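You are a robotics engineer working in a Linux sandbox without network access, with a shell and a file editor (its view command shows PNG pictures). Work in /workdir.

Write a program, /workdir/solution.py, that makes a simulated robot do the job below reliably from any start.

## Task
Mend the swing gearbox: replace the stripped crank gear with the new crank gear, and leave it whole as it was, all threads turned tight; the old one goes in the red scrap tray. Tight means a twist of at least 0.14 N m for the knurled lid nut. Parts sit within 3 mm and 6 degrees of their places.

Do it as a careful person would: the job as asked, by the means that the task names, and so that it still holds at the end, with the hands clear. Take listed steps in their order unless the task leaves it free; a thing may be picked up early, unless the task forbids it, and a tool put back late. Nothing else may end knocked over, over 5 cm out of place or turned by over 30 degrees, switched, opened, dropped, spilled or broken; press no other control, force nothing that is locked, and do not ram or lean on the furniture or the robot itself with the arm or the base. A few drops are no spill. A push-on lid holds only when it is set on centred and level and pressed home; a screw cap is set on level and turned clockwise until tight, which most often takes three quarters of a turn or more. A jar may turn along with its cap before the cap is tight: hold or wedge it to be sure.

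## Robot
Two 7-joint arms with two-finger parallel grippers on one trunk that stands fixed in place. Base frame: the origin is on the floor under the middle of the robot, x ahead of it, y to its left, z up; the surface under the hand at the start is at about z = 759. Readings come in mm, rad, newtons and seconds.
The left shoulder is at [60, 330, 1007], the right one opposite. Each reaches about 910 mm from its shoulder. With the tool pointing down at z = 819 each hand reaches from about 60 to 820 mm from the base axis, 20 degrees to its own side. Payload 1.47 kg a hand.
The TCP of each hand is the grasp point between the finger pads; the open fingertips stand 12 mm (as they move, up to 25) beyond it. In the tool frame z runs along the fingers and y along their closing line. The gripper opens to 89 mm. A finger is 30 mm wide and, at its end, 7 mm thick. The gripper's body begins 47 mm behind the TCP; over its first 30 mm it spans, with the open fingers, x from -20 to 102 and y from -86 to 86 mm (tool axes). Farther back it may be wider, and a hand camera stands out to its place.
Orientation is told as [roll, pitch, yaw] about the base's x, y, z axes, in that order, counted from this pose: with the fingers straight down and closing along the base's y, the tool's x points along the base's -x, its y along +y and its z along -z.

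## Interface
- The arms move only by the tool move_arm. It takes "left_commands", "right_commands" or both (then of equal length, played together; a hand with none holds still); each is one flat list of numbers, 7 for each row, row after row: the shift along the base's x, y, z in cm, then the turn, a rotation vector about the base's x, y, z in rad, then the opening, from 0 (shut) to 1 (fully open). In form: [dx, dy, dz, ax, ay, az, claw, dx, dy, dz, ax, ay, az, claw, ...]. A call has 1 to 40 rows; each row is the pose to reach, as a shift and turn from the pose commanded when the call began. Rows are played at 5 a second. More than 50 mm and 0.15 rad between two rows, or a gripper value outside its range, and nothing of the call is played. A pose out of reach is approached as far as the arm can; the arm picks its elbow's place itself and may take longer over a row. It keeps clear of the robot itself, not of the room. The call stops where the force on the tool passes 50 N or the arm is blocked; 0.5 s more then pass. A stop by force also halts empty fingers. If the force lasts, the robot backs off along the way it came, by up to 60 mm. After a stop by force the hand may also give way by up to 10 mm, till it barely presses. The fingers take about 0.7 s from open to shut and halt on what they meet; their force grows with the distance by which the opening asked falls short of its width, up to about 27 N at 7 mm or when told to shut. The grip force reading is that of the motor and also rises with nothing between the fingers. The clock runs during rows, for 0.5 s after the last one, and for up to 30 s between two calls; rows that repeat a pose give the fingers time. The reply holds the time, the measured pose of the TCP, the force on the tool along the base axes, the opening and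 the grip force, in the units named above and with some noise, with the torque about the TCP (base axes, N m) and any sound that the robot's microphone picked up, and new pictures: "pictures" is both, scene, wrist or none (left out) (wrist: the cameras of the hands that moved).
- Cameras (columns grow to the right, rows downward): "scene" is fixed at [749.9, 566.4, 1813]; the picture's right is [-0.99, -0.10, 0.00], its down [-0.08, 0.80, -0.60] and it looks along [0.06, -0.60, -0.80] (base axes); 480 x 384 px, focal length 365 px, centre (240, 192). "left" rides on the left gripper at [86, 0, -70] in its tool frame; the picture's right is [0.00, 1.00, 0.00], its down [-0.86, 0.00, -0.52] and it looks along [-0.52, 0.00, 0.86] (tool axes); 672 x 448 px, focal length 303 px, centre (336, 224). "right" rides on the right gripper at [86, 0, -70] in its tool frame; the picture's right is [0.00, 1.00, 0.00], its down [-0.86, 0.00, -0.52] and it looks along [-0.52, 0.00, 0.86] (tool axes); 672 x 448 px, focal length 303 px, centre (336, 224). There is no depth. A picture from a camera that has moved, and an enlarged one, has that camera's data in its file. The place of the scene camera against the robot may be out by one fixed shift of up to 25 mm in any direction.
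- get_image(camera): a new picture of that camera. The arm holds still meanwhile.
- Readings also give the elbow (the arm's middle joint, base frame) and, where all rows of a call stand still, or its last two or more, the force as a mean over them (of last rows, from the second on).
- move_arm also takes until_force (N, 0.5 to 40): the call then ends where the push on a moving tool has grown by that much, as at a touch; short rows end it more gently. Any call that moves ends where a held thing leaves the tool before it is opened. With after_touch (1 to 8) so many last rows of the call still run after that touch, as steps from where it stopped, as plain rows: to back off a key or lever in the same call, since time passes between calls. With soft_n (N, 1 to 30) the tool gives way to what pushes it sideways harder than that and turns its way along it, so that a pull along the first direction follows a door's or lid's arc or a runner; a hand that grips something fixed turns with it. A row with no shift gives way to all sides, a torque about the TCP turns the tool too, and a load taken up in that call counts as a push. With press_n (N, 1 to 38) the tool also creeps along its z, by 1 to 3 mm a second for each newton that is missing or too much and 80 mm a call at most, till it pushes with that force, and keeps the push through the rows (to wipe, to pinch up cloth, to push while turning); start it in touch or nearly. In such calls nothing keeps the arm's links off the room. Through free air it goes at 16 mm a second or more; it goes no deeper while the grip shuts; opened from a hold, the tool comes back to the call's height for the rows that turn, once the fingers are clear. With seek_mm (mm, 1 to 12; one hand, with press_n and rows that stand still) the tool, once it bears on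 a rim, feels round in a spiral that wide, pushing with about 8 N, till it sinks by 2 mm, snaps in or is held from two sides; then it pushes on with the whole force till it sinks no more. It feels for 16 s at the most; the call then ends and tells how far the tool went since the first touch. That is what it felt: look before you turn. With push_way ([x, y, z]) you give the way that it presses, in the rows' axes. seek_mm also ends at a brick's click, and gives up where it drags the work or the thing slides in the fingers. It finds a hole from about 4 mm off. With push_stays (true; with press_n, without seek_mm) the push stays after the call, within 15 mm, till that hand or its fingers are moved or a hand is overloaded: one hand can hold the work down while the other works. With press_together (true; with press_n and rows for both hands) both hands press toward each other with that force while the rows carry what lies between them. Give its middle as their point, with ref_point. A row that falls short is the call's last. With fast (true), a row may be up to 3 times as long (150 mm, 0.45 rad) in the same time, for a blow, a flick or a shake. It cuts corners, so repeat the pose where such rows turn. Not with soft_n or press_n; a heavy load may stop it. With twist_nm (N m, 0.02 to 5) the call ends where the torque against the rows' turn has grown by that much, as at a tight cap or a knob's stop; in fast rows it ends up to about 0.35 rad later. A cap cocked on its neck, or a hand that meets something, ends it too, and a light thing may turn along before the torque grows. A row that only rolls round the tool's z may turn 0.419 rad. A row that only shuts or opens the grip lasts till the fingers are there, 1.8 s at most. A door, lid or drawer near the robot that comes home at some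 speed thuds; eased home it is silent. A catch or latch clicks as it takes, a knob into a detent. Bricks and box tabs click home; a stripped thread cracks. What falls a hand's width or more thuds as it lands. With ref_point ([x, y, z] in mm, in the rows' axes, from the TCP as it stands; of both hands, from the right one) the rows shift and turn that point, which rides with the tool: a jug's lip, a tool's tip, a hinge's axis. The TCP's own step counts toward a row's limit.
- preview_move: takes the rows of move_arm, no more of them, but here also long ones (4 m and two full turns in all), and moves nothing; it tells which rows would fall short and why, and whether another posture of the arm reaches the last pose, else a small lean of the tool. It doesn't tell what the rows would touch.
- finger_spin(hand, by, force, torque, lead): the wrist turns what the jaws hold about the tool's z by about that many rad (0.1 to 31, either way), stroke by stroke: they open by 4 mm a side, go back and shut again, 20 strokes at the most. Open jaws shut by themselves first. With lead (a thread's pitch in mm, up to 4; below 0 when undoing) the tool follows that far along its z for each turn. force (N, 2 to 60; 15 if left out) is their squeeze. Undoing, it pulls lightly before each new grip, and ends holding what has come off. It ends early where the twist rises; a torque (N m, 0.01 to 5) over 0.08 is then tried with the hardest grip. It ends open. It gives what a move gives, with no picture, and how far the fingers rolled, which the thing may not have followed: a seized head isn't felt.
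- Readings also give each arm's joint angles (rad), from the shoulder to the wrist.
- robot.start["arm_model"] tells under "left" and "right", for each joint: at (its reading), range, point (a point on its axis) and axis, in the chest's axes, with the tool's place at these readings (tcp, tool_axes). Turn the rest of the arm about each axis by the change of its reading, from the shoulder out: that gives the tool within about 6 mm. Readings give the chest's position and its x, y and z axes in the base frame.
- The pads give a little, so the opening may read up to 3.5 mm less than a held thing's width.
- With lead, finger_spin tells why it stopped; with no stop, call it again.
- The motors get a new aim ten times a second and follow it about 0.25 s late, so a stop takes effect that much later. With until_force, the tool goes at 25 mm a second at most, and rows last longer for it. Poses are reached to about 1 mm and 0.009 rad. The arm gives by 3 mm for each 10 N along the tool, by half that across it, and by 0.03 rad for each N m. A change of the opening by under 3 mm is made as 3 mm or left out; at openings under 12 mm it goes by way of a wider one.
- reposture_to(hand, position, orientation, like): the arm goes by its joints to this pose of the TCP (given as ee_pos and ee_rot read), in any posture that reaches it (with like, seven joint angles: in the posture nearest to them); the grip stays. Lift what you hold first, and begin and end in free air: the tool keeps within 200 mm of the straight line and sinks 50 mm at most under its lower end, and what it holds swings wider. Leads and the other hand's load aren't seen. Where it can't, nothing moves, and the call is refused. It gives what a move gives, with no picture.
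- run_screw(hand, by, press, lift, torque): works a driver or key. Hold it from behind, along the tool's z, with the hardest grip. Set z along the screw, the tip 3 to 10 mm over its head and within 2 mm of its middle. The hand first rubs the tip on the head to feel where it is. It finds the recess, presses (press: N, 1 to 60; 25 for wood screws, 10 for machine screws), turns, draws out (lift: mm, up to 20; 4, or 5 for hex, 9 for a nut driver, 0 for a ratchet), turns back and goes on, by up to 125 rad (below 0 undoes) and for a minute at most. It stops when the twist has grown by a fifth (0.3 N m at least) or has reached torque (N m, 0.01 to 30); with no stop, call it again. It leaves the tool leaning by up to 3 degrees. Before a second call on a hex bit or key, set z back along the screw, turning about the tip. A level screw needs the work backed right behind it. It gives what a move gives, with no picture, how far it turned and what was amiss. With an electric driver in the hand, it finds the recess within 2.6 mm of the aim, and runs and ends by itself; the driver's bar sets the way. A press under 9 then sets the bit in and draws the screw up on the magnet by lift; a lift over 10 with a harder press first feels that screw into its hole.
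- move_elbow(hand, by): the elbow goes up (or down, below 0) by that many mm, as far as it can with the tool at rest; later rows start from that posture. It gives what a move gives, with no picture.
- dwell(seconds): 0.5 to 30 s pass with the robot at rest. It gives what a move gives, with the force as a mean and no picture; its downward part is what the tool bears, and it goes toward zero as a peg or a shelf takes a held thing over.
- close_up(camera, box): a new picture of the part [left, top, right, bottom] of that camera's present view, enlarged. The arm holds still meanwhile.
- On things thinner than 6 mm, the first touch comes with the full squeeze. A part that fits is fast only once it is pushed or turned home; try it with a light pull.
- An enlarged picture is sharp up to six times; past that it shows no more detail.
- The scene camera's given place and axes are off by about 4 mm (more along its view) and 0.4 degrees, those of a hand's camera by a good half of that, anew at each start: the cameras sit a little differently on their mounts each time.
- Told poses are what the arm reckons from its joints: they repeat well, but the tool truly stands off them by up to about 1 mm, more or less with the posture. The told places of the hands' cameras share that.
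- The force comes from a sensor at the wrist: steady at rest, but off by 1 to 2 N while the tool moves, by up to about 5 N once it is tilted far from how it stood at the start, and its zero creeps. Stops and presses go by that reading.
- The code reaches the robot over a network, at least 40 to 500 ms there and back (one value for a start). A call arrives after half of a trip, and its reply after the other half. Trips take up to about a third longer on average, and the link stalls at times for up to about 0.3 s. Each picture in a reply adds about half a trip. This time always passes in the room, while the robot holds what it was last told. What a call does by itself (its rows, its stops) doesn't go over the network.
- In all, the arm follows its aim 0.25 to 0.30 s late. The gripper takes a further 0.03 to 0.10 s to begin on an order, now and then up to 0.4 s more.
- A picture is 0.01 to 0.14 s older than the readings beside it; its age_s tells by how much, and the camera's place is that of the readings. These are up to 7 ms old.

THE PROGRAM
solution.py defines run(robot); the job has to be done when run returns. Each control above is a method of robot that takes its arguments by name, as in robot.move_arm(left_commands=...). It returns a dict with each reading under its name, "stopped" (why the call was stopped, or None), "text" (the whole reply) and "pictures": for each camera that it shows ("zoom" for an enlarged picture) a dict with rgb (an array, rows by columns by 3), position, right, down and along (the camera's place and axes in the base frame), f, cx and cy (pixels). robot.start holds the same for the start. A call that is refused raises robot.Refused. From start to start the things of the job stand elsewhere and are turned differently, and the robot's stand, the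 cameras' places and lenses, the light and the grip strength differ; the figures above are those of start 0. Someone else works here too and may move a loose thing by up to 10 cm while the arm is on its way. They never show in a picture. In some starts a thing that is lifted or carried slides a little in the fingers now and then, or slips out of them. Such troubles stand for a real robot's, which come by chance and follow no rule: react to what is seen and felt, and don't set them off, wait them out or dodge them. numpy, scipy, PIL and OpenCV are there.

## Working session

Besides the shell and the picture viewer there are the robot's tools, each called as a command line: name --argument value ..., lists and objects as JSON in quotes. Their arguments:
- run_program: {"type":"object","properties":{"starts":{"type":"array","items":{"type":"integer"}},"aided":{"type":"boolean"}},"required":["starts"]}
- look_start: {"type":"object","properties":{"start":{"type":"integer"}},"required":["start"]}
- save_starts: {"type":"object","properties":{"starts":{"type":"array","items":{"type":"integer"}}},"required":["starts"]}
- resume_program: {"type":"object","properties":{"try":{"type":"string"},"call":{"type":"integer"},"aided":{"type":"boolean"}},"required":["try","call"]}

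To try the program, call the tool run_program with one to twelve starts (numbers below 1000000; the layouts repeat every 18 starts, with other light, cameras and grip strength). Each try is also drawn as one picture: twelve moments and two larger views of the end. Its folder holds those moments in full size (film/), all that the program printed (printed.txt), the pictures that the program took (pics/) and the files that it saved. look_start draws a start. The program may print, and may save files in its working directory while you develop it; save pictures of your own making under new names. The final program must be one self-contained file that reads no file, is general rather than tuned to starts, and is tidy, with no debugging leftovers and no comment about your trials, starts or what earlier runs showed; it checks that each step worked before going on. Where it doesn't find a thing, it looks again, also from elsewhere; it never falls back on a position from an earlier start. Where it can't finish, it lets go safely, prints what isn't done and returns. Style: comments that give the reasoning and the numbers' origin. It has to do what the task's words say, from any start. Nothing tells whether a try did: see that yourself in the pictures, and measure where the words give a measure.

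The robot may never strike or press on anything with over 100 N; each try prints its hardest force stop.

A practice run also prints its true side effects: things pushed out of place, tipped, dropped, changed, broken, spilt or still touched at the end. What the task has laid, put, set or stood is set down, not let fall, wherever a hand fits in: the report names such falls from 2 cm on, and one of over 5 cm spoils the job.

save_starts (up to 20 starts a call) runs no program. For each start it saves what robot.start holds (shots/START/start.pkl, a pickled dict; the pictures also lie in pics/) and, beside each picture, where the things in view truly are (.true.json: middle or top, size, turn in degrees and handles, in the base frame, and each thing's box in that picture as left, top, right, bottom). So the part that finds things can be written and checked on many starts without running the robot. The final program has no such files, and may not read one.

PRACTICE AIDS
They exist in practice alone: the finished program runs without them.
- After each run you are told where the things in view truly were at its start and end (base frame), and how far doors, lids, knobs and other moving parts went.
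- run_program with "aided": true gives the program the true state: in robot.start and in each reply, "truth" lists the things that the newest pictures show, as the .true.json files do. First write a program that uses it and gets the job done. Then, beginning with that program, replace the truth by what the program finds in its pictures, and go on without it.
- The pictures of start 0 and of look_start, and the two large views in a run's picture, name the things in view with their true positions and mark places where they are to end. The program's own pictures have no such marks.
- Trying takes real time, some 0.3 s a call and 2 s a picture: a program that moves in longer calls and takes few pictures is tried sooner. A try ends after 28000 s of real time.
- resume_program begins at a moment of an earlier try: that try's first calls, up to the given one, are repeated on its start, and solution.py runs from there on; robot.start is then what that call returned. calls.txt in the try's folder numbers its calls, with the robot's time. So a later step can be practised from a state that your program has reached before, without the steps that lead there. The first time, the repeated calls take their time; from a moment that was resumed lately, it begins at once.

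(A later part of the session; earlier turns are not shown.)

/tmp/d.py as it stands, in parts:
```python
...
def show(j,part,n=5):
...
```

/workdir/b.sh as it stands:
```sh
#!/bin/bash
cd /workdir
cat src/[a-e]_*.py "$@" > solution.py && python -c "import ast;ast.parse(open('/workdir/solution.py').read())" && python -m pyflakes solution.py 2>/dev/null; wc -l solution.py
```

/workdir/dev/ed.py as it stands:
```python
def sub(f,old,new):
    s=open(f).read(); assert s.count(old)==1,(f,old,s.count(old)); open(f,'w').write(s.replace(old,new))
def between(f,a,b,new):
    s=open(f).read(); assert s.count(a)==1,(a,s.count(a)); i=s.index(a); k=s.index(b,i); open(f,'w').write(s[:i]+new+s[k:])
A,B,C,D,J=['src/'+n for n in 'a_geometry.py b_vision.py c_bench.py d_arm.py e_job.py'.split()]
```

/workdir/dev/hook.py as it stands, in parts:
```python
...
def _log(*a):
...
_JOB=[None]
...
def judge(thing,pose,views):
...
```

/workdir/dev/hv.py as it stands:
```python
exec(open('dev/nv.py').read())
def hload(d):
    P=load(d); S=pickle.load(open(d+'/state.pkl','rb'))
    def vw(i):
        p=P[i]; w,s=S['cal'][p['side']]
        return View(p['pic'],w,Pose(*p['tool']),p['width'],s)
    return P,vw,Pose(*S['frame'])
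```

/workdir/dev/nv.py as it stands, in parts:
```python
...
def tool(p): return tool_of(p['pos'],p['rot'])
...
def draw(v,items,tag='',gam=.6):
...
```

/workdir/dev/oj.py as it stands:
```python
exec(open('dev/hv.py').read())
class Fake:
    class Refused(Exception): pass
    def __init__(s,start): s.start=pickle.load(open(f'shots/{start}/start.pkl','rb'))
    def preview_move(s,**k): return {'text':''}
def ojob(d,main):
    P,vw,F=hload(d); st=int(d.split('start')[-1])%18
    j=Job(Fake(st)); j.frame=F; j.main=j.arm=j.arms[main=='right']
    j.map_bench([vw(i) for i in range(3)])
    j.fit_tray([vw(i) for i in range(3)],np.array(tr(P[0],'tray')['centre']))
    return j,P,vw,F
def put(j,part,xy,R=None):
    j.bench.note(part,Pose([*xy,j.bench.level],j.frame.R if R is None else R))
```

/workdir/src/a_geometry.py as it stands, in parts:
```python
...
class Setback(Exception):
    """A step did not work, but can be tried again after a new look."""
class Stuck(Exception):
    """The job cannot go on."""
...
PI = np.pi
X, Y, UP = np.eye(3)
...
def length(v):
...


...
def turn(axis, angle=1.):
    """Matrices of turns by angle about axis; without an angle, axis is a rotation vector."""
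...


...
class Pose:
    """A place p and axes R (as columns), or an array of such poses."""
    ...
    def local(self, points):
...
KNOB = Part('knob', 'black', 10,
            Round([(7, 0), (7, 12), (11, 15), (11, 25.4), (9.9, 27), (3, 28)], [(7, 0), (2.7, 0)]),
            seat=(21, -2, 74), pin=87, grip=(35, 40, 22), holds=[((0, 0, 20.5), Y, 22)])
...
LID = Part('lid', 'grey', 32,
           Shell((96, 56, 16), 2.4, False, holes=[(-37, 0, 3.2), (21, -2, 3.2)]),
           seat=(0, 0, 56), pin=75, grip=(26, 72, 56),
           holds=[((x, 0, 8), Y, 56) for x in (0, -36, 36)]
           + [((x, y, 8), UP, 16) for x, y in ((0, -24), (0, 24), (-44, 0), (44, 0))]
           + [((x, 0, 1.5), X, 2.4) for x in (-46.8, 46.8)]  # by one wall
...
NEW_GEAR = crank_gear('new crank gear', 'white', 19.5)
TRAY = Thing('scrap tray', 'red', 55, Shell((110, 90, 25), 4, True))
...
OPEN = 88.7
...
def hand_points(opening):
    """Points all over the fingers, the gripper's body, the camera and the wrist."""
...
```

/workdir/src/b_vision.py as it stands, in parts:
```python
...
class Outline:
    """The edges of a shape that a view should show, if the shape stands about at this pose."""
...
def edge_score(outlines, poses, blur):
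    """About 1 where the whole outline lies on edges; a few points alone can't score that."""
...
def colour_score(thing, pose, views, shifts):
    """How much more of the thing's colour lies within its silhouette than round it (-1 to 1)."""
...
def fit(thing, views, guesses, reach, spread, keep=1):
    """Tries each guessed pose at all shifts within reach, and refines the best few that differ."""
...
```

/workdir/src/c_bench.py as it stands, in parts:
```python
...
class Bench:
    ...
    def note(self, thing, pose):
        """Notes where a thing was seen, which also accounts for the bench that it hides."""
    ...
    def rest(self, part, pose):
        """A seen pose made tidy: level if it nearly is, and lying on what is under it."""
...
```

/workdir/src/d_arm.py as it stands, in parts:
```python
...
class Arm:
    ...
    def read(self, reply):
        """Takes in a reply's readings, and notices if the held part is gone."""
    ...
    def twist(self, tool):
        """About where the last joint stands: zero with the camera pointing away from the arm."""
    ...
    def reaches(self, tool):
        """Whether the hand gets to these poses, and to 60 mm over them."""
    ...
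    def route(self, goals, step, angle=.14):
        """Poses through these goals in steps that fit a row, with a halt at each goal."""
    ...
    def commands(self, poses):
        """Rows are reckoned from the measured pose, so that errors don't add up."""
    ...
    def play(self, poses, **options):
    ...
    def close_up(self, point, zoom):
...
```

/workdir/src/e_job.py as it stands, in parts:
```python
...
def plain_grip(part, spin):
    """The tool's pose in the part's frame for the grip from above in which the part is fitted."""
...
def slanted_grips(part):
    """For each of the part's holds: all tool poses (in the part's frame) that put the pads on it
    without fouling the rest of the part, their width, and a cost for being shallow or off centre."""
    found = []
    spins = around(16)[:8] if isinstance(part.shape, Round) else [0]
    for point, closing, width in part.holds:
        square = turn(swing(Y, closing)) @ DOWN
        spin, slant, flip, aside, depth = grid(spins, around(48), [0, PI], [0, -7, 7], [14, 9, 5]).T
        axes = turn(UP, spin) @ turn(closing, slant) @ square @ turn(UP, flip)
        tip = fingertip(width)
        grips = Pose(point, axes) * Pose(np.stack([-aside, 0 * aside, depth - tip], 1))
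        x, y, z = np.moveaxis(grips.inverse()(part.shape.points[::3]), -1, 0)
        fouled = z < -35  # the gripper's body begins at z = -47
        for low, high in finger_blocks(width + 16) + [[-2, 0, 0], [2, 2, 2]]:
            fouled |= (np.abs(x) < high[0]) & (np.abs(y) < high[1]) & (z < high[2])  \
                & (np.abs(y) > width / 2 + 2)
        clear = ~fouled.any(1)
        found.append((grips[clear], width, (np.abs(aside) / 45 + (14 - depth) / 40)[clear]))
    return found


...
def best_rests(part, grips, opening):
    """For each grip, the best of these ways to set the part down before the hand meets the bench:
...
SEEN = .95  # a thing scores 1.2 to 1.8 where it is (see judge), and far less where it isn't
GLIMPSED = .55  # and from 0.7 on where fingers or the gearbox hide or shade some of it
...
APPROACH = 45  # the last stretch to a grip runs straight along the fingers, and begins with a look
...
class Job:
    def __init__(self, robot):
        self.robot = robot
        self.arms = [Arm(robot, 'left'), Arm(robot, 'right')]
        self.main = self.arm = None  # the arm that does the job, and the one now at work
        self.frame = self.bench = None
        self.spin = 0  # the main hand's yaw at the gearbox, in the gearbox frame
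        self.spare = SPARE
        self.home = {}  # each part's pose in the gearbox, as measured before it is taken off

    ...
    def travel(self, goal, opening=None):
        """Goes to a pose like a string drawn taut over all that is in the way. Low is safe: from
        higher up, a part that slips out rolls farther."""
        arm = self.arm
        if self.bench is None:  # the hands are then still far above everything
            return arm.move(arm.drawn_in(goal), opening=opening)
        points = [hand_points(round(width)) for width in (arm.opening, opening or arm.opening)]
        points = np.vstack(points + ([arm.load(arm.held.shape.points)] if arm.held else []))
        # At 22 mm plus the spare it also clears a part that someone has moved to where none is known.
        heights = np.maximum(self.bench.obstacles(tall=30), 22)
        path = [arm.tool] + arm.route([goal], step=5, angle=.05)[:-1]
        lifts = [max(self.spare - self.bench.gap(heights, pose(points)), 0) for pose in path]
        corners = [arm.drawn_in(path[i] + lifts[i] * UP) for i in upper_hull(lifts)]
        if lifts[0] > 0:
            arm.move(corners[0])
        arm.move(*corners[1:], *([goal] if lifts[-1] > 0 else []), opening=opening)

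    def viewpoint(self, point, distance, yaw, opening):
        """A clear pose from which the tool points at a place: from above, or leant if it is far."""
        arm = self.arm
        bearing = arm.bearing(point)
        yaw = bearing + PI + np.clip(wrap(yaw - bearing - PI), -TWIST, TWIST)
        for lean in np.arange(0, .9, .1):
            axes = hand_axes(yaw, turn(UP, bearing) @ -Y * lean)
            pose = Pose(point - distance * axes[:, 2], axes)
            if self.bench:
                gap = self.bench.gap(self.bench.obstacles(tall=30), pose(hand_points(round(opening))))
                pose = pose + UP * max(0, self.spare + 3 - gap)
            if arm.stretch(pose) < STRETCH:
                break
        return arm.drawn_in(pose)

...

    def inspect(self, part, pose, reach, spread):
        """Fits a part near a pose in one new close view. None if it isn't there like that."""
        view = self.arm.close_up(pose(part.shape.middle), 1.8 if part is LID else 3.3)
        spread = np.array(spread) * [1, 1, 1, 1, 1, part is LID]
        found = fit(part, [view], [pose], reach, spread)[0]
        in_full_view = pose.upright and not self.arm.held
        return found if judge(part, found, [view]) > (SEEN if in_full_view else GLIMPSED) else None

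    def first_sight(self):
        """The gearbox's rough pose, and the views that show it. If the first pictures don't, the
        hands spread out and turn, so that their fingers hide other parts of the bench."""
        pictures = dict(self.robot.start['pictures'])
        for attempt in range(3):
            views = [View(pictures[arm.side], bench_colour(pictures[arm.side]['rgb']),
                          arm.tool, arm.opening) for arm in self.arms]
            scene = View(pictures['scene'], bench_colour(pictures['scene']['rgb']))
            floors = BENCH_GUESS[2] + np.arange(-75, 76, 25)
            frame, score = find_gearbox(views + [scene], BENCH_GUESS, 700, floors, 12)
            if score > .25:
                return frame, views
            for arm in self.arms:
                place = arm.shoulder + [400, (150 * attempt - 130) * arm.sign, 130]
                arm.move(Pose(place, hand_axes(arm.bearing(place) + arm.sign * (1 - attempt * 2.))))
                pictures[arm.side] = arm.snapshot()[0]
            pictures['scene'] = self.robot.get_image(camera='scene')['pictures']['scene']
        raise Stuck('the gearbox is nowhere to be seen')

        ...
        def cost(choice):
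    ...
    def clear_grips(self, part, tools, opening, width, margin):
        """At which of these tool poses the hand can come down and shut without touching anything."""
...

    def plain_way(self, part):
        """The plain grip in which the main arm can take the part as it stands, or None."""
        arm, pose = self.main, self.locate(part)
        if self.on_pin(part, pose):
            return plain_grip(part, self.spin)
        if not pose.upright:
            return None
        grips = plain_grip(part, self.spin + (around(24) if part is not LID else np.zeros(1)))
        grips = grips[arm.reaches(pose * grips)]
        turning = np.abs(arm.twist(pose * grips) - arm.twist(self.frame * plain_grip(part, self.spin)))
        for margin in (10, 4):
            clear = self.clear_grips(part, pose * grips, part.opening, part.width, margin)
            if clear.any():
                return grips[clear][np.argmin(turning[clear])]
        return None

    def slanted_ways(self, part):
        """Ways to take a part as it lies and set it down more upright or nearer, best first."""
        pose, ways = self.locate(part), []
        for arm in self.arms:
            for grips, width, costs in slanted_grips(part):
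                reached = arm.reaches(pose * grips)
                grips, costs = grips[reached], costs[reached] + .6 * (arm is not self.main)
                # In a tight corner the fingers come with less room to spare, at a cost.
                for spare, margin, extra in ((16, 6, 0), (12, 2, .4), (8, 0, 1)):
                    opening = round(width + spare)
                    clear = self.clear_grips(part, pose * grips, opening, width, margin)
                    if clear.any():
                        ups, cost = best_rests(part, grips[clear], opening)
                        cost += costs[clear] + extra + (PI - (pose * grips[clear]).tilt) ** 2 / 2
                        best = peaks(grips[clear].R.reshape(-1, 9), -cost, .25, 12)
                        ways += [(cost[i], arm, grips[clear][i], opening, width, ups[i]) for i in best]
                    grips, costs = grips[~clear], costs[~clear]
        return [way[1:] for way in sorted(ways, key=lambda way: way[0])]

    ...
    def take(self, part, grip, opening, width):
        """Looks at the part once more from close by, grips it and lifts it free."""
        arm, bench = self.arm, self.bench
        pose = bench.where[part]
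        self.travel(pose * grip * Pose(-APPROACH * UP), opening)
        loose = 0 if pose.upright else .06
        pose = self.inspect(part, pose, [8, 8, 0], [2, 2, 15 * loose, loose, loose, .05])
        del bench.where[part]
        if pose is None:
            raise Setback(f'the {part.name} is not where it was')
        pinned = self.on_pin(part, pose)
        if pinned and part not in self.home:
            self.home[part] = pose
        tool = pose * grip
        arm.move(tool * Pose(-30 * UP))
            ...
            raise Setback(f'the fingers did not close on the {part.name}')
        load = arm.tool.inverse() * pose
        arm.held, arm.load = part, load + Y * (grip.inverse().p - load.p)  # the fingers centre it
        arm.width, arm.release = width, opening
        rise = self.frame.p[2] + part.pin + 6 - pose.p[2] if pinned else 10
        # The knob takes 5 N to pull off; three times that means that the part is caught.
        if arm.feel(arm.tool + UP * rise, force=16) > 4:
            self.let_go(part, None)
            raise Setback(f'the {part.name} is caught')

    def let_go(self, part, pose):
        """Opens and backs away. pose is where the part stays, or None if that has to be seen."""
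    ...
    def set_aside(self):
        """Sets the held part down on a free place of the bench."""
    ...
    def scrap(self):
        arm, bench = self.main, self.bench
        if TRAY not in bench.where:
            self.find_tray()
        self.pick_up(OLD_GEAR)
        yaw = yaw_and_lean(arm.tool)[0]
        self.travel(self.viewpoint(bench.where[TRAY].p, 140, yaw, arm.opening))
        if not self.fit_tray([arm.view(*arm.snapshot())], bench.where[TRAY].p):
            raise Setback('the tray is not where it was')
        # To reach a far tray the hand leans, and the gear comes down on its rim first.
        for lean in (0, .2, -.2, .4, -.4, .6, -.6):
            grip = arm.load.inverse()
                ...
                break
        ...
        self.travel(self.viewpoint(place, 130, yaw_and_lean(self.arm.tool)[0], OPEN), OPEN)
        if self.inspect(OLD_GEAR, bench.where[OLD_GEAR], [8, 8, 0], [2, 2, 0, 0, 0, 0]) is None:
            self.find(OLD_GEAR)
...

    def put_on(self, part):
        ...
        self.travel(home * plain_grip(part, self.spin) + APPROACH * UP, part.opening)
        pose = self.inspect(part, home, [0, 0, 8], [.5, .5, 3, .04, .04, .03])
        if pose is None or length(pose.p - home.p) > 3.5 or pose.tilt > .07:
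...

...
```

```bash
cd /workdir && python - <<'E'
exec(open('dev/ed.py').read())
sub(D,"""    # Reach
""",'''    def body(self, opening):
        """Points all over the hand and its load, in the tool frame."""
        load = [self.load(self.held.shape.points)] if self.held else []
        return np.vstack([hand_points(round(opening))] + load)

    # Reach
''')
sub(J,"""        points = [hand_points(round(width)) for width in (arm.opening, opening or arm.opening)]
        points = np.vstack(points + ([arm.load(arm.held.shape.points)] if arm.held else []))
""","""        points = np.vstack([arm.body(arm.opening), arm.body(opening or arm.opening)])
""")
sub(J,"pose(hand_points(round(opening))))","pose(arm.body(opening)))")
sub(J,"bench.where[TRAY].p, 140, yaw","bench.where[TRAY].p, 80, yaw")
sub(J,"found.append((grips[clear], width, (np.abs(aside) / 45 + (14 - depth) / 40)[clear]))",
"""cost = np.abs(aside) / 45 + (14 - depth) / 40 + .3 * (width < 6)
        found.append((grips[clear], width, cost[clear]))""")
sub(J,"a cost for being shallow or off centre.","a cost for being shallow, thin or off centre.")
E
cat > dev/drophook.py <<'E'

# ---- forced drops (dev only) ----
_DROP=dict(p=.45,n=8,parts=None,chain=.15)
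_SEED=0
_rng=[None]; _dropped=[]
_move=Arm.move
def _dmove(s,*goals,opening=None):
    if _rng[0] is None: _rng[0]=np.random.default_rng(int(s.robot.start['pictures']['scene']['rgb'].sum())+_SEED)
    r=_rng[0]
    if s.held and _DROP['n']>0 and length((goals[-1].p-s.tool.p)[:2])>30 and (not _DROP['parts'] or s.held.name in _DROP['parts']) and r.random()<(_DROP['chain'] if s.held.name in _dropped else _DROP['p']):
        _DROP['n']-=1; _dropped.append(s.held.name)
        poses=s.route(goals,step=25)[:40]; k=r.integers(0,len(poses)-1)
        poses=poses[:k+3]
        rows=np.array(s.commands(poses)[s.side+'_commands']).reshape(-1,7); rows[k:,6]=min(1,(s.opening+12)/OPEN)
        name=s.held.name; s.held=None
        s.read(s.robot.move_arm(**{s.side+'_commands':rows.ravel().tolist()})); s.claw=0; s.play([s.tool]*4)
        _log('FORCED DROP',name,_JOB[0].frame.local(poses[k].p))
        raise Setback('dropped')
    return _move(s,*goals,opening=opening)
Arm.move=_dmove
def _persist(self,task,step):
    n=0; out=[]
    try:
        while n<7:
            try:
                if self.arm and self.arm.held: self.set_aside()
                return step()
            except Setback as e:
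                out.append(str(e)); n+=str(e)!='dropped'
        raise Stuck('too often')
    finally:
        del _dropped[:]
        if out: print(task+':','; '.join(out))
Job.persist=_persist
E
./b.sh dev/hook.py dev/drophook.py
```

```text
1749 solution.py
```

run_program --starts '[4]' --aided true

```text
start 4: the program ran to its end; ended at 696 s after 257 calls; force stops 0; side effects: none; picture: runs/037_start4/film.png
truly, at the start (base frame, mm): new crank gear middle [519.0, -99.0, 772.0], turned -85.0 degrees; gearbox lid middle [610.0, -142.0, 823.0], turned -90.0 degrees; knurled lid nut middle [610.0, -105.0, 841.0], turned -90.0 degrees; swing knob middle [608.0, -163.0, 847.0], turned -90.0 degrees; swing scrap top [572.0, 39.0, 763.0], turned 8.0 degrees; red scrap tray middle [572.0, 39.0, 771.0], turned 8.0 degrees
truly, at the end (base frame, mm): new crank gear middle [549.0, -120.0, 772.0], turned -82.0 degrees; worm wheel middle [519.0, -243.0, 772.0], turned -90.0 degrees; gearbox lid middle [759.0, -225.0, 767.0], turned -106.0 degrees; knurled lid nut middle [630.0, -41.0, 769.0], turned 59.0 degrees; swing knob middle [518.0, -172.0, 773.0], turned 103.0 degrees; stripped crank gear middle [572.0, 37.0, 776.0], turned -90.0 degrees; swing scrap top [572.0, 39.0, 763.0], turned 8.0 degrees
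truly, parts that move: press ram slides from 0 (shut) to 44 (open) mm: -0 at the start, -0 to -0 on the way, -0 at the end; press lever turns from 0 (shut) to 115 (open) degrees: -0 at the start, -0 to -0 on the way, -0 at the end
pull the knob off: dropped
fit the new crank gear: dropped; the new crank gear is not where it was; the new crank gear is not where it was; the new crank gear is not where it was; the new crank gear is not where it was; the new crank gear is not where it was; the new crank gear is not where it was; the new crank gear is not where it was
Giving up: too often. Not done: fit the new crank gear; fit the worm wheel; fit the lid; screw the lid nut tight; push the knob home.
calls 257 clock 695.6 cpu 131
```

```bash
cd /workdir && cat > ev.sh <<'E'
#!/bin/bash
# ev.sh dir pattern nlines [nth]: events only
L=$1/log.txt; n=$(grep -nE "${2:-FORCED}" $L | sed -n ${4:-1}p | cut -d: -f1)
tail -n +$n $L | grep -vE "^ *#[0-9]+ t|^ *[<>] (inspect|plain_way|resting_place|let_go|set_aside|find)|^ *! (set_down|set_aside|put_on|take_off|scrap)" | awk '/ pic [0-9]+$/{p=p" "$NF; next}{if(p)print "pics"p; p=""; print}' | sed -E 's/^ +//; s/ +/ /g' | cut -c1-170 | head -${3:-40}
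E
chmod +x ev.sh; ./ev.sh runs/037_start4 "FORCED DROP new" 26; grep "judge fit_tray" runs/037_start4/log.txt
```

```text
FORCED DROP new crank gear [-19.04 -33.57 117.21]
! insert Setback('dropped')
> put_on new crank gear 
pics 32 33 34 35 36 37
recognise new crank gear [ 542.03 -127.95 766.9 ] 1.25 <[ 549.4 -120.9 757.3] hd 138 tilt 3.0> ERR [-0.27 -1.11 -1.75]
> take new crank gear <[ 0. 0. 38.] yaw -90 lean 0> 28 13 
pics 38
judge inspect new crank gear 0.86 <[ 549.6 -120. 758.9] hd -91 tilt 0.0> ERR [ 0.64 0.01 -0.1 ]
! take Setback('the new crank gear is not where it was')
> put_on new crank gear 
pics 39 40 41 42 43 44
recognise new crank gear [ 542.03 -127.95 766.9 ] 1.27 <[ 548.9 -120.7 757.5] hd 137 tilt 1.1> ERR [-0.16 -0.49 -1.52]
> take new crank gear <[ 0. 0. 38.] yaw -90 lean 0> 28 13 
pics 45
judge inspect new crank gear 0.88 <[ 549.8 -120.1 758.9] hd -91 tilt 0.0> ERR [ 0.8 -0.09 -0.1 ]
! take Setback('the new crank gear is not where it was')
> put_on new crank gear 
pics 46 47 48 49 50 51
recognise new crank gear [ 545.78 -127.95 766.9 ] 1.30 <[ 548.8 -121.1 757.2] hd 40 tilt 0.8> ERR [-0.09 -0.99 -1.84]
> take new crank gear <[ 0. 0. 38.] yaw -90 lean 0> 28 13 
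pics 52
judge inspect new crank gear 0.84 <[ 549.7 -120. 758.9] hd -91 tilt 0.0> ERR [ 0.68 0.02 -0.1 ]
! take Setback('the new crank gear is not where it was')
> put_on new crank gear 
pics 53 54 55 56 57 58
recognise new crank gear [ 542.03 -127.95 766.9 ] 1.26 <[ 549.3 -121. 757.2] hd 138 tilt 2.7> ERR [-0.29 -1.23 -1.78]
```

```bash
cd /workdir && grep -h "judge fit_tray" runs/037_start4/log.txt runs/035*/log.txt | cut -c1-60 | head -8; cat > /tmp/a.py <<'E'
exec(open('dev/hv.py').read())
P,vw,F=hload('runs/037_start4')
q=Pose([549.6,-120,758.9])
ims=[draw(vw(38),[]),draw(vw(38),[(NEW_GEAR.shape,q)]),draw(vw(36),[])]
v=vw(38); o=[Outline(NEW_GEAR.shape,q,v)]; print(edge_score(o,q[None],.25),colour_score(NEW_GEAR,q,[v],np.zeros((1,3))))
cv2.imwrite('/tmp/m.png',np.hstack(ims))
E
python /tmp/a.py
```

```text
[0.57] [0.3]
```

View /tmp/m.png

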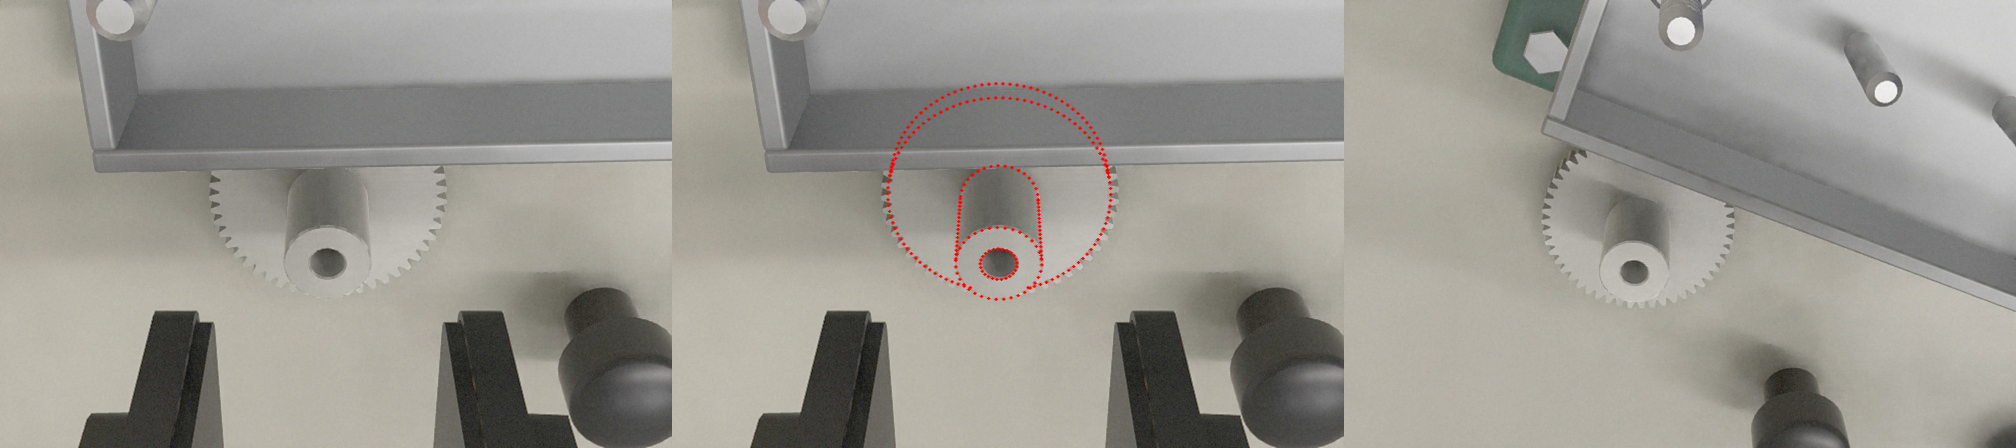

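```bash
cd /workdir && grep -h "judge.*scrap tray" runs/037_start4/log.txt runs/035_start15/log.txt | cut -c1-130; python - <<'E'
exec(open('dev/ed.py').read())
between(J,"    def inspect(self","    def first_sight(",'''    def inspect(self, part, pose, reach, spread, least=GLIMPSED):
        """Fits a part near a pose in one new close view. None if it isn't there like that."""
        view = self.arm.close_up(pose(part.shape.middle), 1.8 if part is LID else 3.3)
        spread = np.array(spread) * [1, 1, 1, 1, 1, part is LID]
        found = fit(part, [view], [pose], reach, spread)[0]
        return found if judge(part, found, [view]) > least else None

''')
sub(J,"[.5, .5, 3, .04, .04, .03])","[.5, .5, 3, .04, .04, .03], SEEN)")
sub(J,"[2, 2, 0, 0, 0, 0]) is None:","[2, 2, 0, 0, 0, 0], SEEN) is None:")
sub(J,"""        self.home = {}""","""        self.failed = []  # tool poses at which a grip has gone wrong
        self.home = {}""")
sub(J,"""    def plain_way(self, part):""",'''    def failures(self, tools):
        """How often a grip like each of these has gone wrong, so that another is tried next."""
        return sum((length(tools.p - tool.p) < 10) & (np.abs(tools.R - tool.R).max((-1, -2)) < .5)
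                   for tool in self.failed)

    def plain_way(self, part):''')
between(J,"        turning = np.abs(arm.twist(pose * grips)","        return None\n\n    def slanted_ways",'''        grips = grips[self.failures(pose * grips) < np.full(len(grips.p), 2)]
        turning = arm.twist(pose * grips) - arm.twist(self.frame * plain_grip(part, self.spin))
        costs = np.abs(turning) + 6 * self.failures(pose * grips)
        for margin in (10, 4):
            clear = self.clear_grips(part, pose * grips, part.opening, part.width, margin)
            if clear.any():
                return grips[clear][np.argmin(costs[clear])]
''')
sub(J,"""                grips, costs = grips[reached], costs[reached] + .6 * (arm is not self.main)
""","""                grips, costs = grips[reached], costs[reached] + .6 * (arm is not self.main)
                costs = costs + 3 * self.failures(pose * grips)
""")
sub(J,"""        pose = bench.where[part]
        self.travel(pose * grip * Pose(-APPROACH * UP), opening)
""","""        pose = bench.where[part]
        self.failed.append(pose * grip)
        self.travel(pose * grip * Pose(-APPROACH * UP), opening)
""")
sub(J,"""            raise Setback(f'the {part.name} is caught')
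""","""            raise Setback(f'the {part.name} is caught')
        self.failed.clear()
""")
between(J,"        return sum((length(tools.p - tool.p) < 10)","    def plain_way(",'''        counts = np.zeros(len(tools.p))
        for tool in self.failed:
            counts += (length(tools.p - tool.p) < 10) & (np.abs(tools.R - tool.R).max((1, 2)) < .5)
        return counts

''')
sub(J,"""        grips = grips[arm.reaches(pose * grips)]
        grips = grips[self.failures(pose * grips) < np.full(len(grips.p), 2)]
""","""        grips = grips[arm.reaches(pose * grips) & (self.failures(pose * grips) < 2)]
""")
E
./b.sh dev/hook.py dev/drophook.py
```

```text
   judge <genexpr> scrap tray 1.37 <[572.4  39.8 758.9] hd 7 tilt 0.0> ERR [0.43 0.76 0.4 ]
   judge <genexpr> scrap tray 0.97 <[578.1  50.5 758.9] hd 98 tilt 0.0> ERR [ 6.12 11.52  0.4 ]
  judge <genexpr> scrap tray 1.14 <[572.1  36.8 758.9] hd 8 tilt 0.0> ERR [ 0.06 -2.24  0.4 ]
  judge <genexpr> scrap tray 1.06 <[580.1  27.7 758.9] hd 98 tilt 0.0> ERR [  8.08 -11.34   0.4 ]
  judge <genexpr> scrap tray 1.39 <[571.4  41.8 758.9] hd 8 tilt 0.0> ERR [-0.65  2.76  0.4 ]
  judge <genexpr> scrap tray 1.39 <[571.4  41.8 758.9] hd -172 tilt 0.0> ERR [-0.64  2.75  0.4 ]
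   judge <genexpr> scrap tray 1.31 <[567.7 112.6 759.1] hd 109 tilt 0.0> ERR [-0.26  0.62  0.6 ]
   judge <genexpr> scrap tray 0.82 <[560.5 101.9 759.1] hd 20 tilt 0.0> ERR [ -7.54 -10.15   0.6 ]
  judge <genexpr> scrap tray 1.43 <[567.5 113.7 759.1] hd 109 tilt 0.0> ERR [-0.55  1.67  0.6 ]
  judge <genexpr> scrap tray 1.11 <[576.2 122.2 759.1] hd 19 tilt 0.0> ERR [ 8.16 10.2   0.6 ]
  judge <genexpr> scrap tray 1.43 <[567.3 112.9 759.1] hd 110 tilt 0.0> ERR [-0.73  0.9   0.6 ]
  judge <genexpr> scrap tray 1.09 <[576.3 123.2 759.1] hd 19 tilt 0.0> ERR [ 8.31 11.2   0.6 ]
1760 solution.py
```

run_program --starts '[4,6,7]' --aided true

```text
start 4: the program ran to its end; ended at 311 s after 118 calls; force stops 0; side effects: none; picture: runs/038_start4/film.png
truly, at the start (base frame, mm): new crank gear middle [519.0, -99.0, 772.0], turned -85.0 degrees; gearbox lid middle [610.0, -142.0, 823.0], turned -90.0 degrees; knurled lid nut middle [610.0, -105.0, 841.0], turned -90.0 degrees; swing knob middle [608.0, -163.0, 847.0], turned -90.0 degrees; swing scrap top [572.0, 39.0, 763.0], turned 8.0 degrees; red scrap tray middle [572.0, 39.0, 771.0], turned 8.0 degrees
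truly, at the end (base frame, mm): new crank gear middle [519.0, -99.0, 772.0], turned -85.0 degrees; gearbox lid middle [610.0, -142.0, 823.0], turned -90.0 degrees; knurled lid nut middle [610.0, -105.0, 841.0], turned -90.0 degrees; swing knob middle [554.0, -226.0, 770.0], turned 78.0 degrees; swing scrap top [572.0, 39.0, 763.0], turned 8.0 degrees
truly, parts that move: press ram slides from 0 (shut) to 44 (open) mm: -0 at the start, -0 to -0 on the way, -0 at the end
pull the knob off: dropped; there is no way to take hold of the knob; there is no way to take hold of the knob; there is no way to take hold of the knob; there is no way to take hold of the knob; there is no way to take hold of the knob; there is no way to take hold of the knob; there is no way to take hold of the knob
Giving up: too often. Not done: pull the knob off; unscrew the lid nut; lift the lid off; lift the worm wheel out; put the stripped gear into the scrap tray; fit the new crank gear; fit the worm wheel; fit the lid; screw the lid nut tight; push the knob home.
calls 118 clock 311.4 cpu 107

start 6: the program ran to its end; ended at 1062 s after 391 calls; force stops 0; side effects: swing nut on the floor; picture: runs/038_start6/film.png
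truly, at the start (base frame, mm): new crank gear middle [515.0, 15.0, 772.0], turned -98.0 degrees; gearbox lid middle [610.0, -42.0, 823.0], turned -90.0 degrees; knurled lid nut middle [610.0, -5.0, 841.0], turned -90.0 degrees; swing knob middle [608.0, -63.0, 847.0], turned -90.0 degrees; swing scrap top [604.0, 146.0, 763.0], turned -51.0 degrees; red scrap tray middle [604.0, 146.0, 771.0], turned -51.0 degrees
truly, at the end (base frame, mm): new crank gear middle [515.0, 15.0, 772.0], turned -98.0 degrees; gearbox lid middle [610.0, -42.0, 823.0], turned -90.0 degrees; swing knob middle [518.0, -116.0, 773.0], turned 129.0 degrees; swing scrap top [605.0, 147.0, 763.0], turned -51.0 degrees
truly, parts that move: press ram slides from 0 (shut) to 44 (open) mm: -0 at the start, -0 to -0 on the way, -0 at the end; press lever turns from 0 (shut) to 115 (open) degrees: -0 at the start, -0 to -0 on the way, -0 at the end
pull the knob off: dropped; the knob will not stand up; the knob will not stand up
unscrew the lid nut: dropped
Giving up: the lid nut is nowhere to be seen. Not done: unscrew the lid nut; lift the lid off; lift the worm wheel out; put the stripped gear into the scrap tray; fit the new crank gear; fit the worm wheel; fit the lid; screw the lid nut tight; push the knob home.
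calls 391 clock 1062.2 cpu 230

start 7: the program ran to its end; ended at 890 s after 315 calls; force stops 0; side effects: none; picture: runs/038_start7/film.png
truly, at the start (base frame, mm): new crank gear middle [633.0, 100.0, 772.0], turned 24.0 degrees; gearbox lid middle [560.0, -92.0, 823.0], turned -90.0 degrees; knurled lid nut middle [560.0, -55.0, 841.0], turned -90.0 degrees; swing knob middle [558.0, -113.0, 847.0], turned -90.0 degrees; swing scrap top [501.0, 35.0, 763.0], turned -87.0 degrees; red scrap tray middle [501.0, 35.0, 771.0], turned -87.0 degrees
truly, at the end (base frame, mm): gearbox lid middle [560.0, -92.0, 823.0], turned -91.0 degrees; knurled lid nut middle [560.0, -55.0, 841.0], turned -111.0 degrees; swing knob middle [558.0, -113.0, 847.0], turned 152.0 degrees; stripped crank gear middle [503.0, 34.0, 776.0], turned -90.0 degrees; swing scrap top [501.0, 35.0, 763.0], turned -87.0 degrees
truly, parts that move: press ram slides from 0 (shut) to 44 (open) mm: -0 at the start, -0 to -0 on the way, -0 at the end
lift the lid off: dropped
lift the worm wheel out: dropped
fit the lid: dropped
screw the lid nut tight: dropped
push the knob home: dropped
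The gearbox is mended.
calls 315 clock 889.6 cpu 112
```

```bash
cd /workdir && ./ev.sh runs/038_start4 "FORCED" 12; echo; ./ev.sh runs/038_start6 "FORCED" 90 | grep -v "^pics" | cut -c1-135
```

```text
FORCED DROP knob [ 30.01 -25.43 126. ]
> take_off knob 
pics 10 11 12 13 14 15
recognise knob [ 557.35 -223.05 766.8 ] 1.31 <[ 540.6 -230.4 769.2] hd -113 tilt 91.3> ERR [ 0.09 -0.59 -1.14]
> shift knob 
! shift Setback('there is no way to take hold of the knob')
> take_off knob 
pics 16 17 18 19 20 21
recognise knob [ 557.35 -223.05 766.8 ] 1.31 <[ 540.7 -230.4 769.4] hd -122 tilt 91.8> ERR [ 0.16 -0.61 -0.99]
> shift knob 
! shift Setback('there is no way to take hold of the knob')
> take_off knob 

FORCED DROP knob [ 40.24 -53.04 109.2 ]
> take_off knob 
recognise knob [472.46 -82.83 766.9 ] 1.07 <[472.2 -83.5 784.8] yaw 4 lean 0> ERR [-0.74 0.53 -2.21]
> shift knob 
#54 preview left hand would fall short: row 8, 9, 10, 11, 12, 13, 14, 15, 16, 17, 18, 19 (row 8: joint 7 at its end (1 is at the should
#55 preview every row is in reach
> take knob <[-6.5 -2.7 0.3] hd -158 tilt 0.0> 38 22 
judge inspect knob 1.79 <[472.1 -85.9 787. ] yaw 13 lean 2> ERR [-1.34 -1.91 0.04]
> set_down <[515.3 -85.7 781.1] yaw -45 lean 60> 
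recognise knob [524.96 -82.83 766.9 ] 1.07 <[512. -70.5 764.6] hd -67 tilt 73.6> ERR [ 0.77 -0.81 -0.4 ]
> shift knob 
#81 preview every row is in reach
> take knob <[-20.2 0. 20.5] hd 151 tilt 90.0> 38 22 
judge inspect knob 1.89 <[509.4 -71.4 763.6] hd -44 tilt 73.6> ERR [-1.88 -1.68 -1.44]
> set_down <[510.4 -75.3 765.7] hd -45 tilt 75.0> 
recognise knob [524.96 -87.83 766.9 ] 1.06 <[512.5 -75.7 764.1] hd -65 tilt 72.6> ERR [ 0.78 -0.31 -0.71]
> shift knob 
#110 preview every row is in reach
> take knob <[-20.2 0. 20.5] hd 151 tilt 90.0> 38 22 
judge inspect knob 1.93 <[509.7 -76.5 763.4] hd -46 tilt 73.3> ERR [-1.98 -1.2 -1.6 ]
> set_down <[510.4 -75.3 765.7] hd -45 tilt 75.0> 
recognise knob [522.46 -87.83 766.9 ] 1.13 <[507.7 -76.9 763.4] hd -39 tilt 73.0> ERR [-2.59 -1.08 -1.5 ]
> shift knob 
#138 preview every row is in reach
> take knob <[-20.2 0. 20.5] hd 151 tilt 90.0> 38 22 
judge inspect knob 1.95 <[508.1 -77.3 763.7] hd -43 tilt 74.1> ERR [-2.06 -1.51 -1.44]
> set_down <[510.4 -75.3 765.7] hd -45 tilt 75.0> 
> take_off knob 
recognise knob [519.96 -90.33 766.9 ] 1.12 <[509. -77.8 764.7] hd -48 tilt 74.5> ERR [-0.2 -0.08 -0.55]
> shift knob 
#167 preview every row is in reach
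> take knob <[-20.2 0. 20.5] hd 151 tilt 90.0> 38 22 
judge inspect knob 1.94 <[506.4 -78.7 763.8] hd -49 tilt 75.0> ERR [-2.73 -0.94 -1.54]
> set_down <[510.4 -75.3 765.7] hd -45 tilt 75.0> 
recognise knob [522.46 -87.83 766.9 ] 1.15 <[507.4 -78.1 763.5] hd -38 tilt 73.3> ERR [-2.64 -1.08 -1.48]
> shift knob 
#196 preview every row is in reach
> take knob <[-20.2 0. 20.5] hd 151 tilt 90.0> 38 22 
judge inspect knob 1.93 <[508. -78.8 763.5] hd -42 tilt 73.9> ERR [-1.93 -1.69 -1.59]
> set_down <[510.4 -75.3 765.7] hd -45 tilt 75.0> 
recognise knob [522.46 -90.33 766.9 ] 1.09 <[509. -77.5 764.8] hd -47 tilt 74.4> ERR [ 0.25 -0.35 -0.46]
> shift knob 
#224 preview every row is in reach
> take knob <[-20.2 0. 20.5] hd 151 tilt 90.0> 38 22 
judge inspect knob 1.98 <[506.5 -78.1 763.5] hd -47 tilt 73.9> ERR [-2.36 -0.92 -1.61]
> set_down <[510.4 -75.3 765.7] hd -45 tilt 75.0> 
recognise knob [524.96 -87.83 766.9 ] 1.03 <[511.7 -77.5 769.8] hd -172 tilt 92.8> ERR [-1.07 0.95 -0.91]
> shift knob 
#250 preview every row is in reach
> take knob <[-21.3 0. 19.2] hd 180 tilt 67.5> 38 22 
judge inspect knob 1.86 <[511.1 -80.2 769.6] hd 137 tilt 93.2> ERR [-1.69 -1.67 -1.2 ]
> set_down <[513.2 -85.2 765.7] hd -60 tilt 75.0> 
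> take_off knob 
recognise knob [ 524.96 -102.83 766.9 ] 1.00 <[515.4 -87.1 768.6] hd -151 tilt 90.0> ERR [-0.68 0.73 -1.38]
> shift knob 
#279 preview every row is in reach
> take knob <[-20.3 0. 13.8] hd 180 tilt 52.5> 38 22 
judge inspect knob 1.88 <[514.1 -89.9 767.9] hd -60 tilt 88.9> ERR [-1.72 -1.91 -1.82]
> set_down <[516.5 -95.8 765.7] hd -75 tilt 75.0> 
recognise knob [ 519.96 -107.83 766.9 ] 1.11 <[516.3 -95.1 764.4] hd -74 tilt 74.5> ERR [ 0.17 -0.98 -0.87]
> shift knob 
#308 preview every row is in reach
> take knob <[-15.6 0. 24.7] hd 0 tilt 105.0> 34 22 
judge inspect knob 2.00 <[514. -94.8 764.8] hd -73 tilt 74.2> ERR [-2.14 -0.74 -0.42]
> set_down <[ 519. -117.1 760.8] hd -75 tilt 16.0> 
recognise knob [ 517.46 -115.33 766.9 ] 1.12 <[ 518.2 -116.6 758.3] hd 178 tilt 0.3> ERR [ 0.17 -0.54 -0.72]
< take_off None 38.7s 
> take_off lid nut 
> take lid nut <[ 0. 0. 32.] yaw 0 lean 0> 36 21.30 
```

```bash
cd /workdir && ./ev.sh runs/038_start6 "FORCED DROP lid nut" 5; grep -h -B3 "FORCED DROP lid nut" runs/038_start6/log.txt | cut -c1-120; cat > /tmp/e.py <<'E'
exec(open('/tmp/d.py').read().split("j,P,vw")[0])
j,P,vw,F=ojob('runs/038_start6','left')
put(j,NEW_GEAR,(515,15))
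pose=j.bench.rest(KNOB,Pose([509.4,-71.4,763.6],turn(UP,np.radians(-44))@turn(Y,np.radians(73.6))))
j.bench.note(KNOB,pose); print(pose.p, pose(np.array([0,0,20.5]))[2]-j.bench.level)
show(j,KNOB,4)
g,w,c=slanted_grips(KNOB)[0]
ups,cost=best_rests(KNOB,g,38); good=ups[:,2]>.9
print('standable',good.sum())
for a in j.arms:
    r=a.reaches(pose*g)&good; print(a.side,r.sum(),[j.clear_grips(KNOB,pose*g[r],o,22,m).sum() for o,m in ((38,6),(34,2),(30,0))])
    T=pose*g[r]; low=T(hand_points(22))[...,2].min(1)-j.bench.level
    for k in np.argsort(-low)[:5]: print('  ',round(low[k],1),round(np.degrees(PI-T[k].tilt)),g[r][k].p,round(np.degrees(np.arccos(ups[r][k][2]))))
E
python /tmp/e.py
```

```text
FORCED DROP lid nut [-45. -5.84 124.8 ]
> take_off lid nut 
pics 90 91 92 93 94 95
recognise lid nut [ 639.96 -105.33 831.9 ] 0.10 <[ 643.8 -112.5 830. ] hd -150 tilt 30.0> ERR [ 30.06 72.91 827.65]
pics 96 97 98
   #344 t915.9 l 2r <[609.8  -4.9 883. ] yaw -50 lean 1> F [-0.3  0.6 -0.9] w 21.1 j [0.17 1.13 2.71]  
   #345 t917.3 l 3r <[593.   15.1 876.2] yaw -54 lean 1> F [-0.3  0.5 -0.5] w 33.3 j [0.16 1.06 2.63]  ['heard: thud']
   #346 t919.2 l 4r <[593.2  14.9 876.4] yaw -54 lean 1> F [-0.3  0.4 -0.6] w 0.0 j [0.16 1.06 2.63]  ['heard: thud, thu
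   FORCED DROP lid nut [-45.    -5.84 124.8 ]
[509.4  -71.4  765.62] 12.503197687059355
14 0.6
  left [-20.19   0.    20.5 ] w 22 38 tilt 75 lean 16 (array([  32., -100.,    7.]), 15) 0.2
  left [-17.45   0.    23.07] w 22 38 tilt 75 lean 31 (array([ 30., -97.,   7.]), 30) 0.2
  right [-16.05   0.    22.61] w 22 38 tilt 75 lean 9 (array([  32., -100.,    7.]), 8) 0.2
  right [-20.19   0.    20.5 ] w 22 38 tilt 75 lean 16 (array([  32., -100.,    7.]), 15) 0.2
standable 3931
left 177 [np.int64(0), np.int64(0), np.int64(0)]
   7.3 1 [-17.69   0.    32.49] 16
   7.2 1 [-19.5    0.    25.73] 16
   7.0 1 [-21.31  -0.    18.96] 16
   6.8 6 [-21.33  -0.    21.76] 16
   6.0 6 [-18.65   0.    28.23] 8
right 824 [np.int64(0), np.int64(0), np.int64(0)]
   7.3 1 [-17.69   0.    32.49] 16
   7.2 1 [-19.5    0.    25.73] 16
   7.0 1 [-21.31  -0.    18.96] 16
   6.8 6 [-21.33  -0.    21.76] 16
   6.0 6 [-18.65   0.    28.23] 8
```

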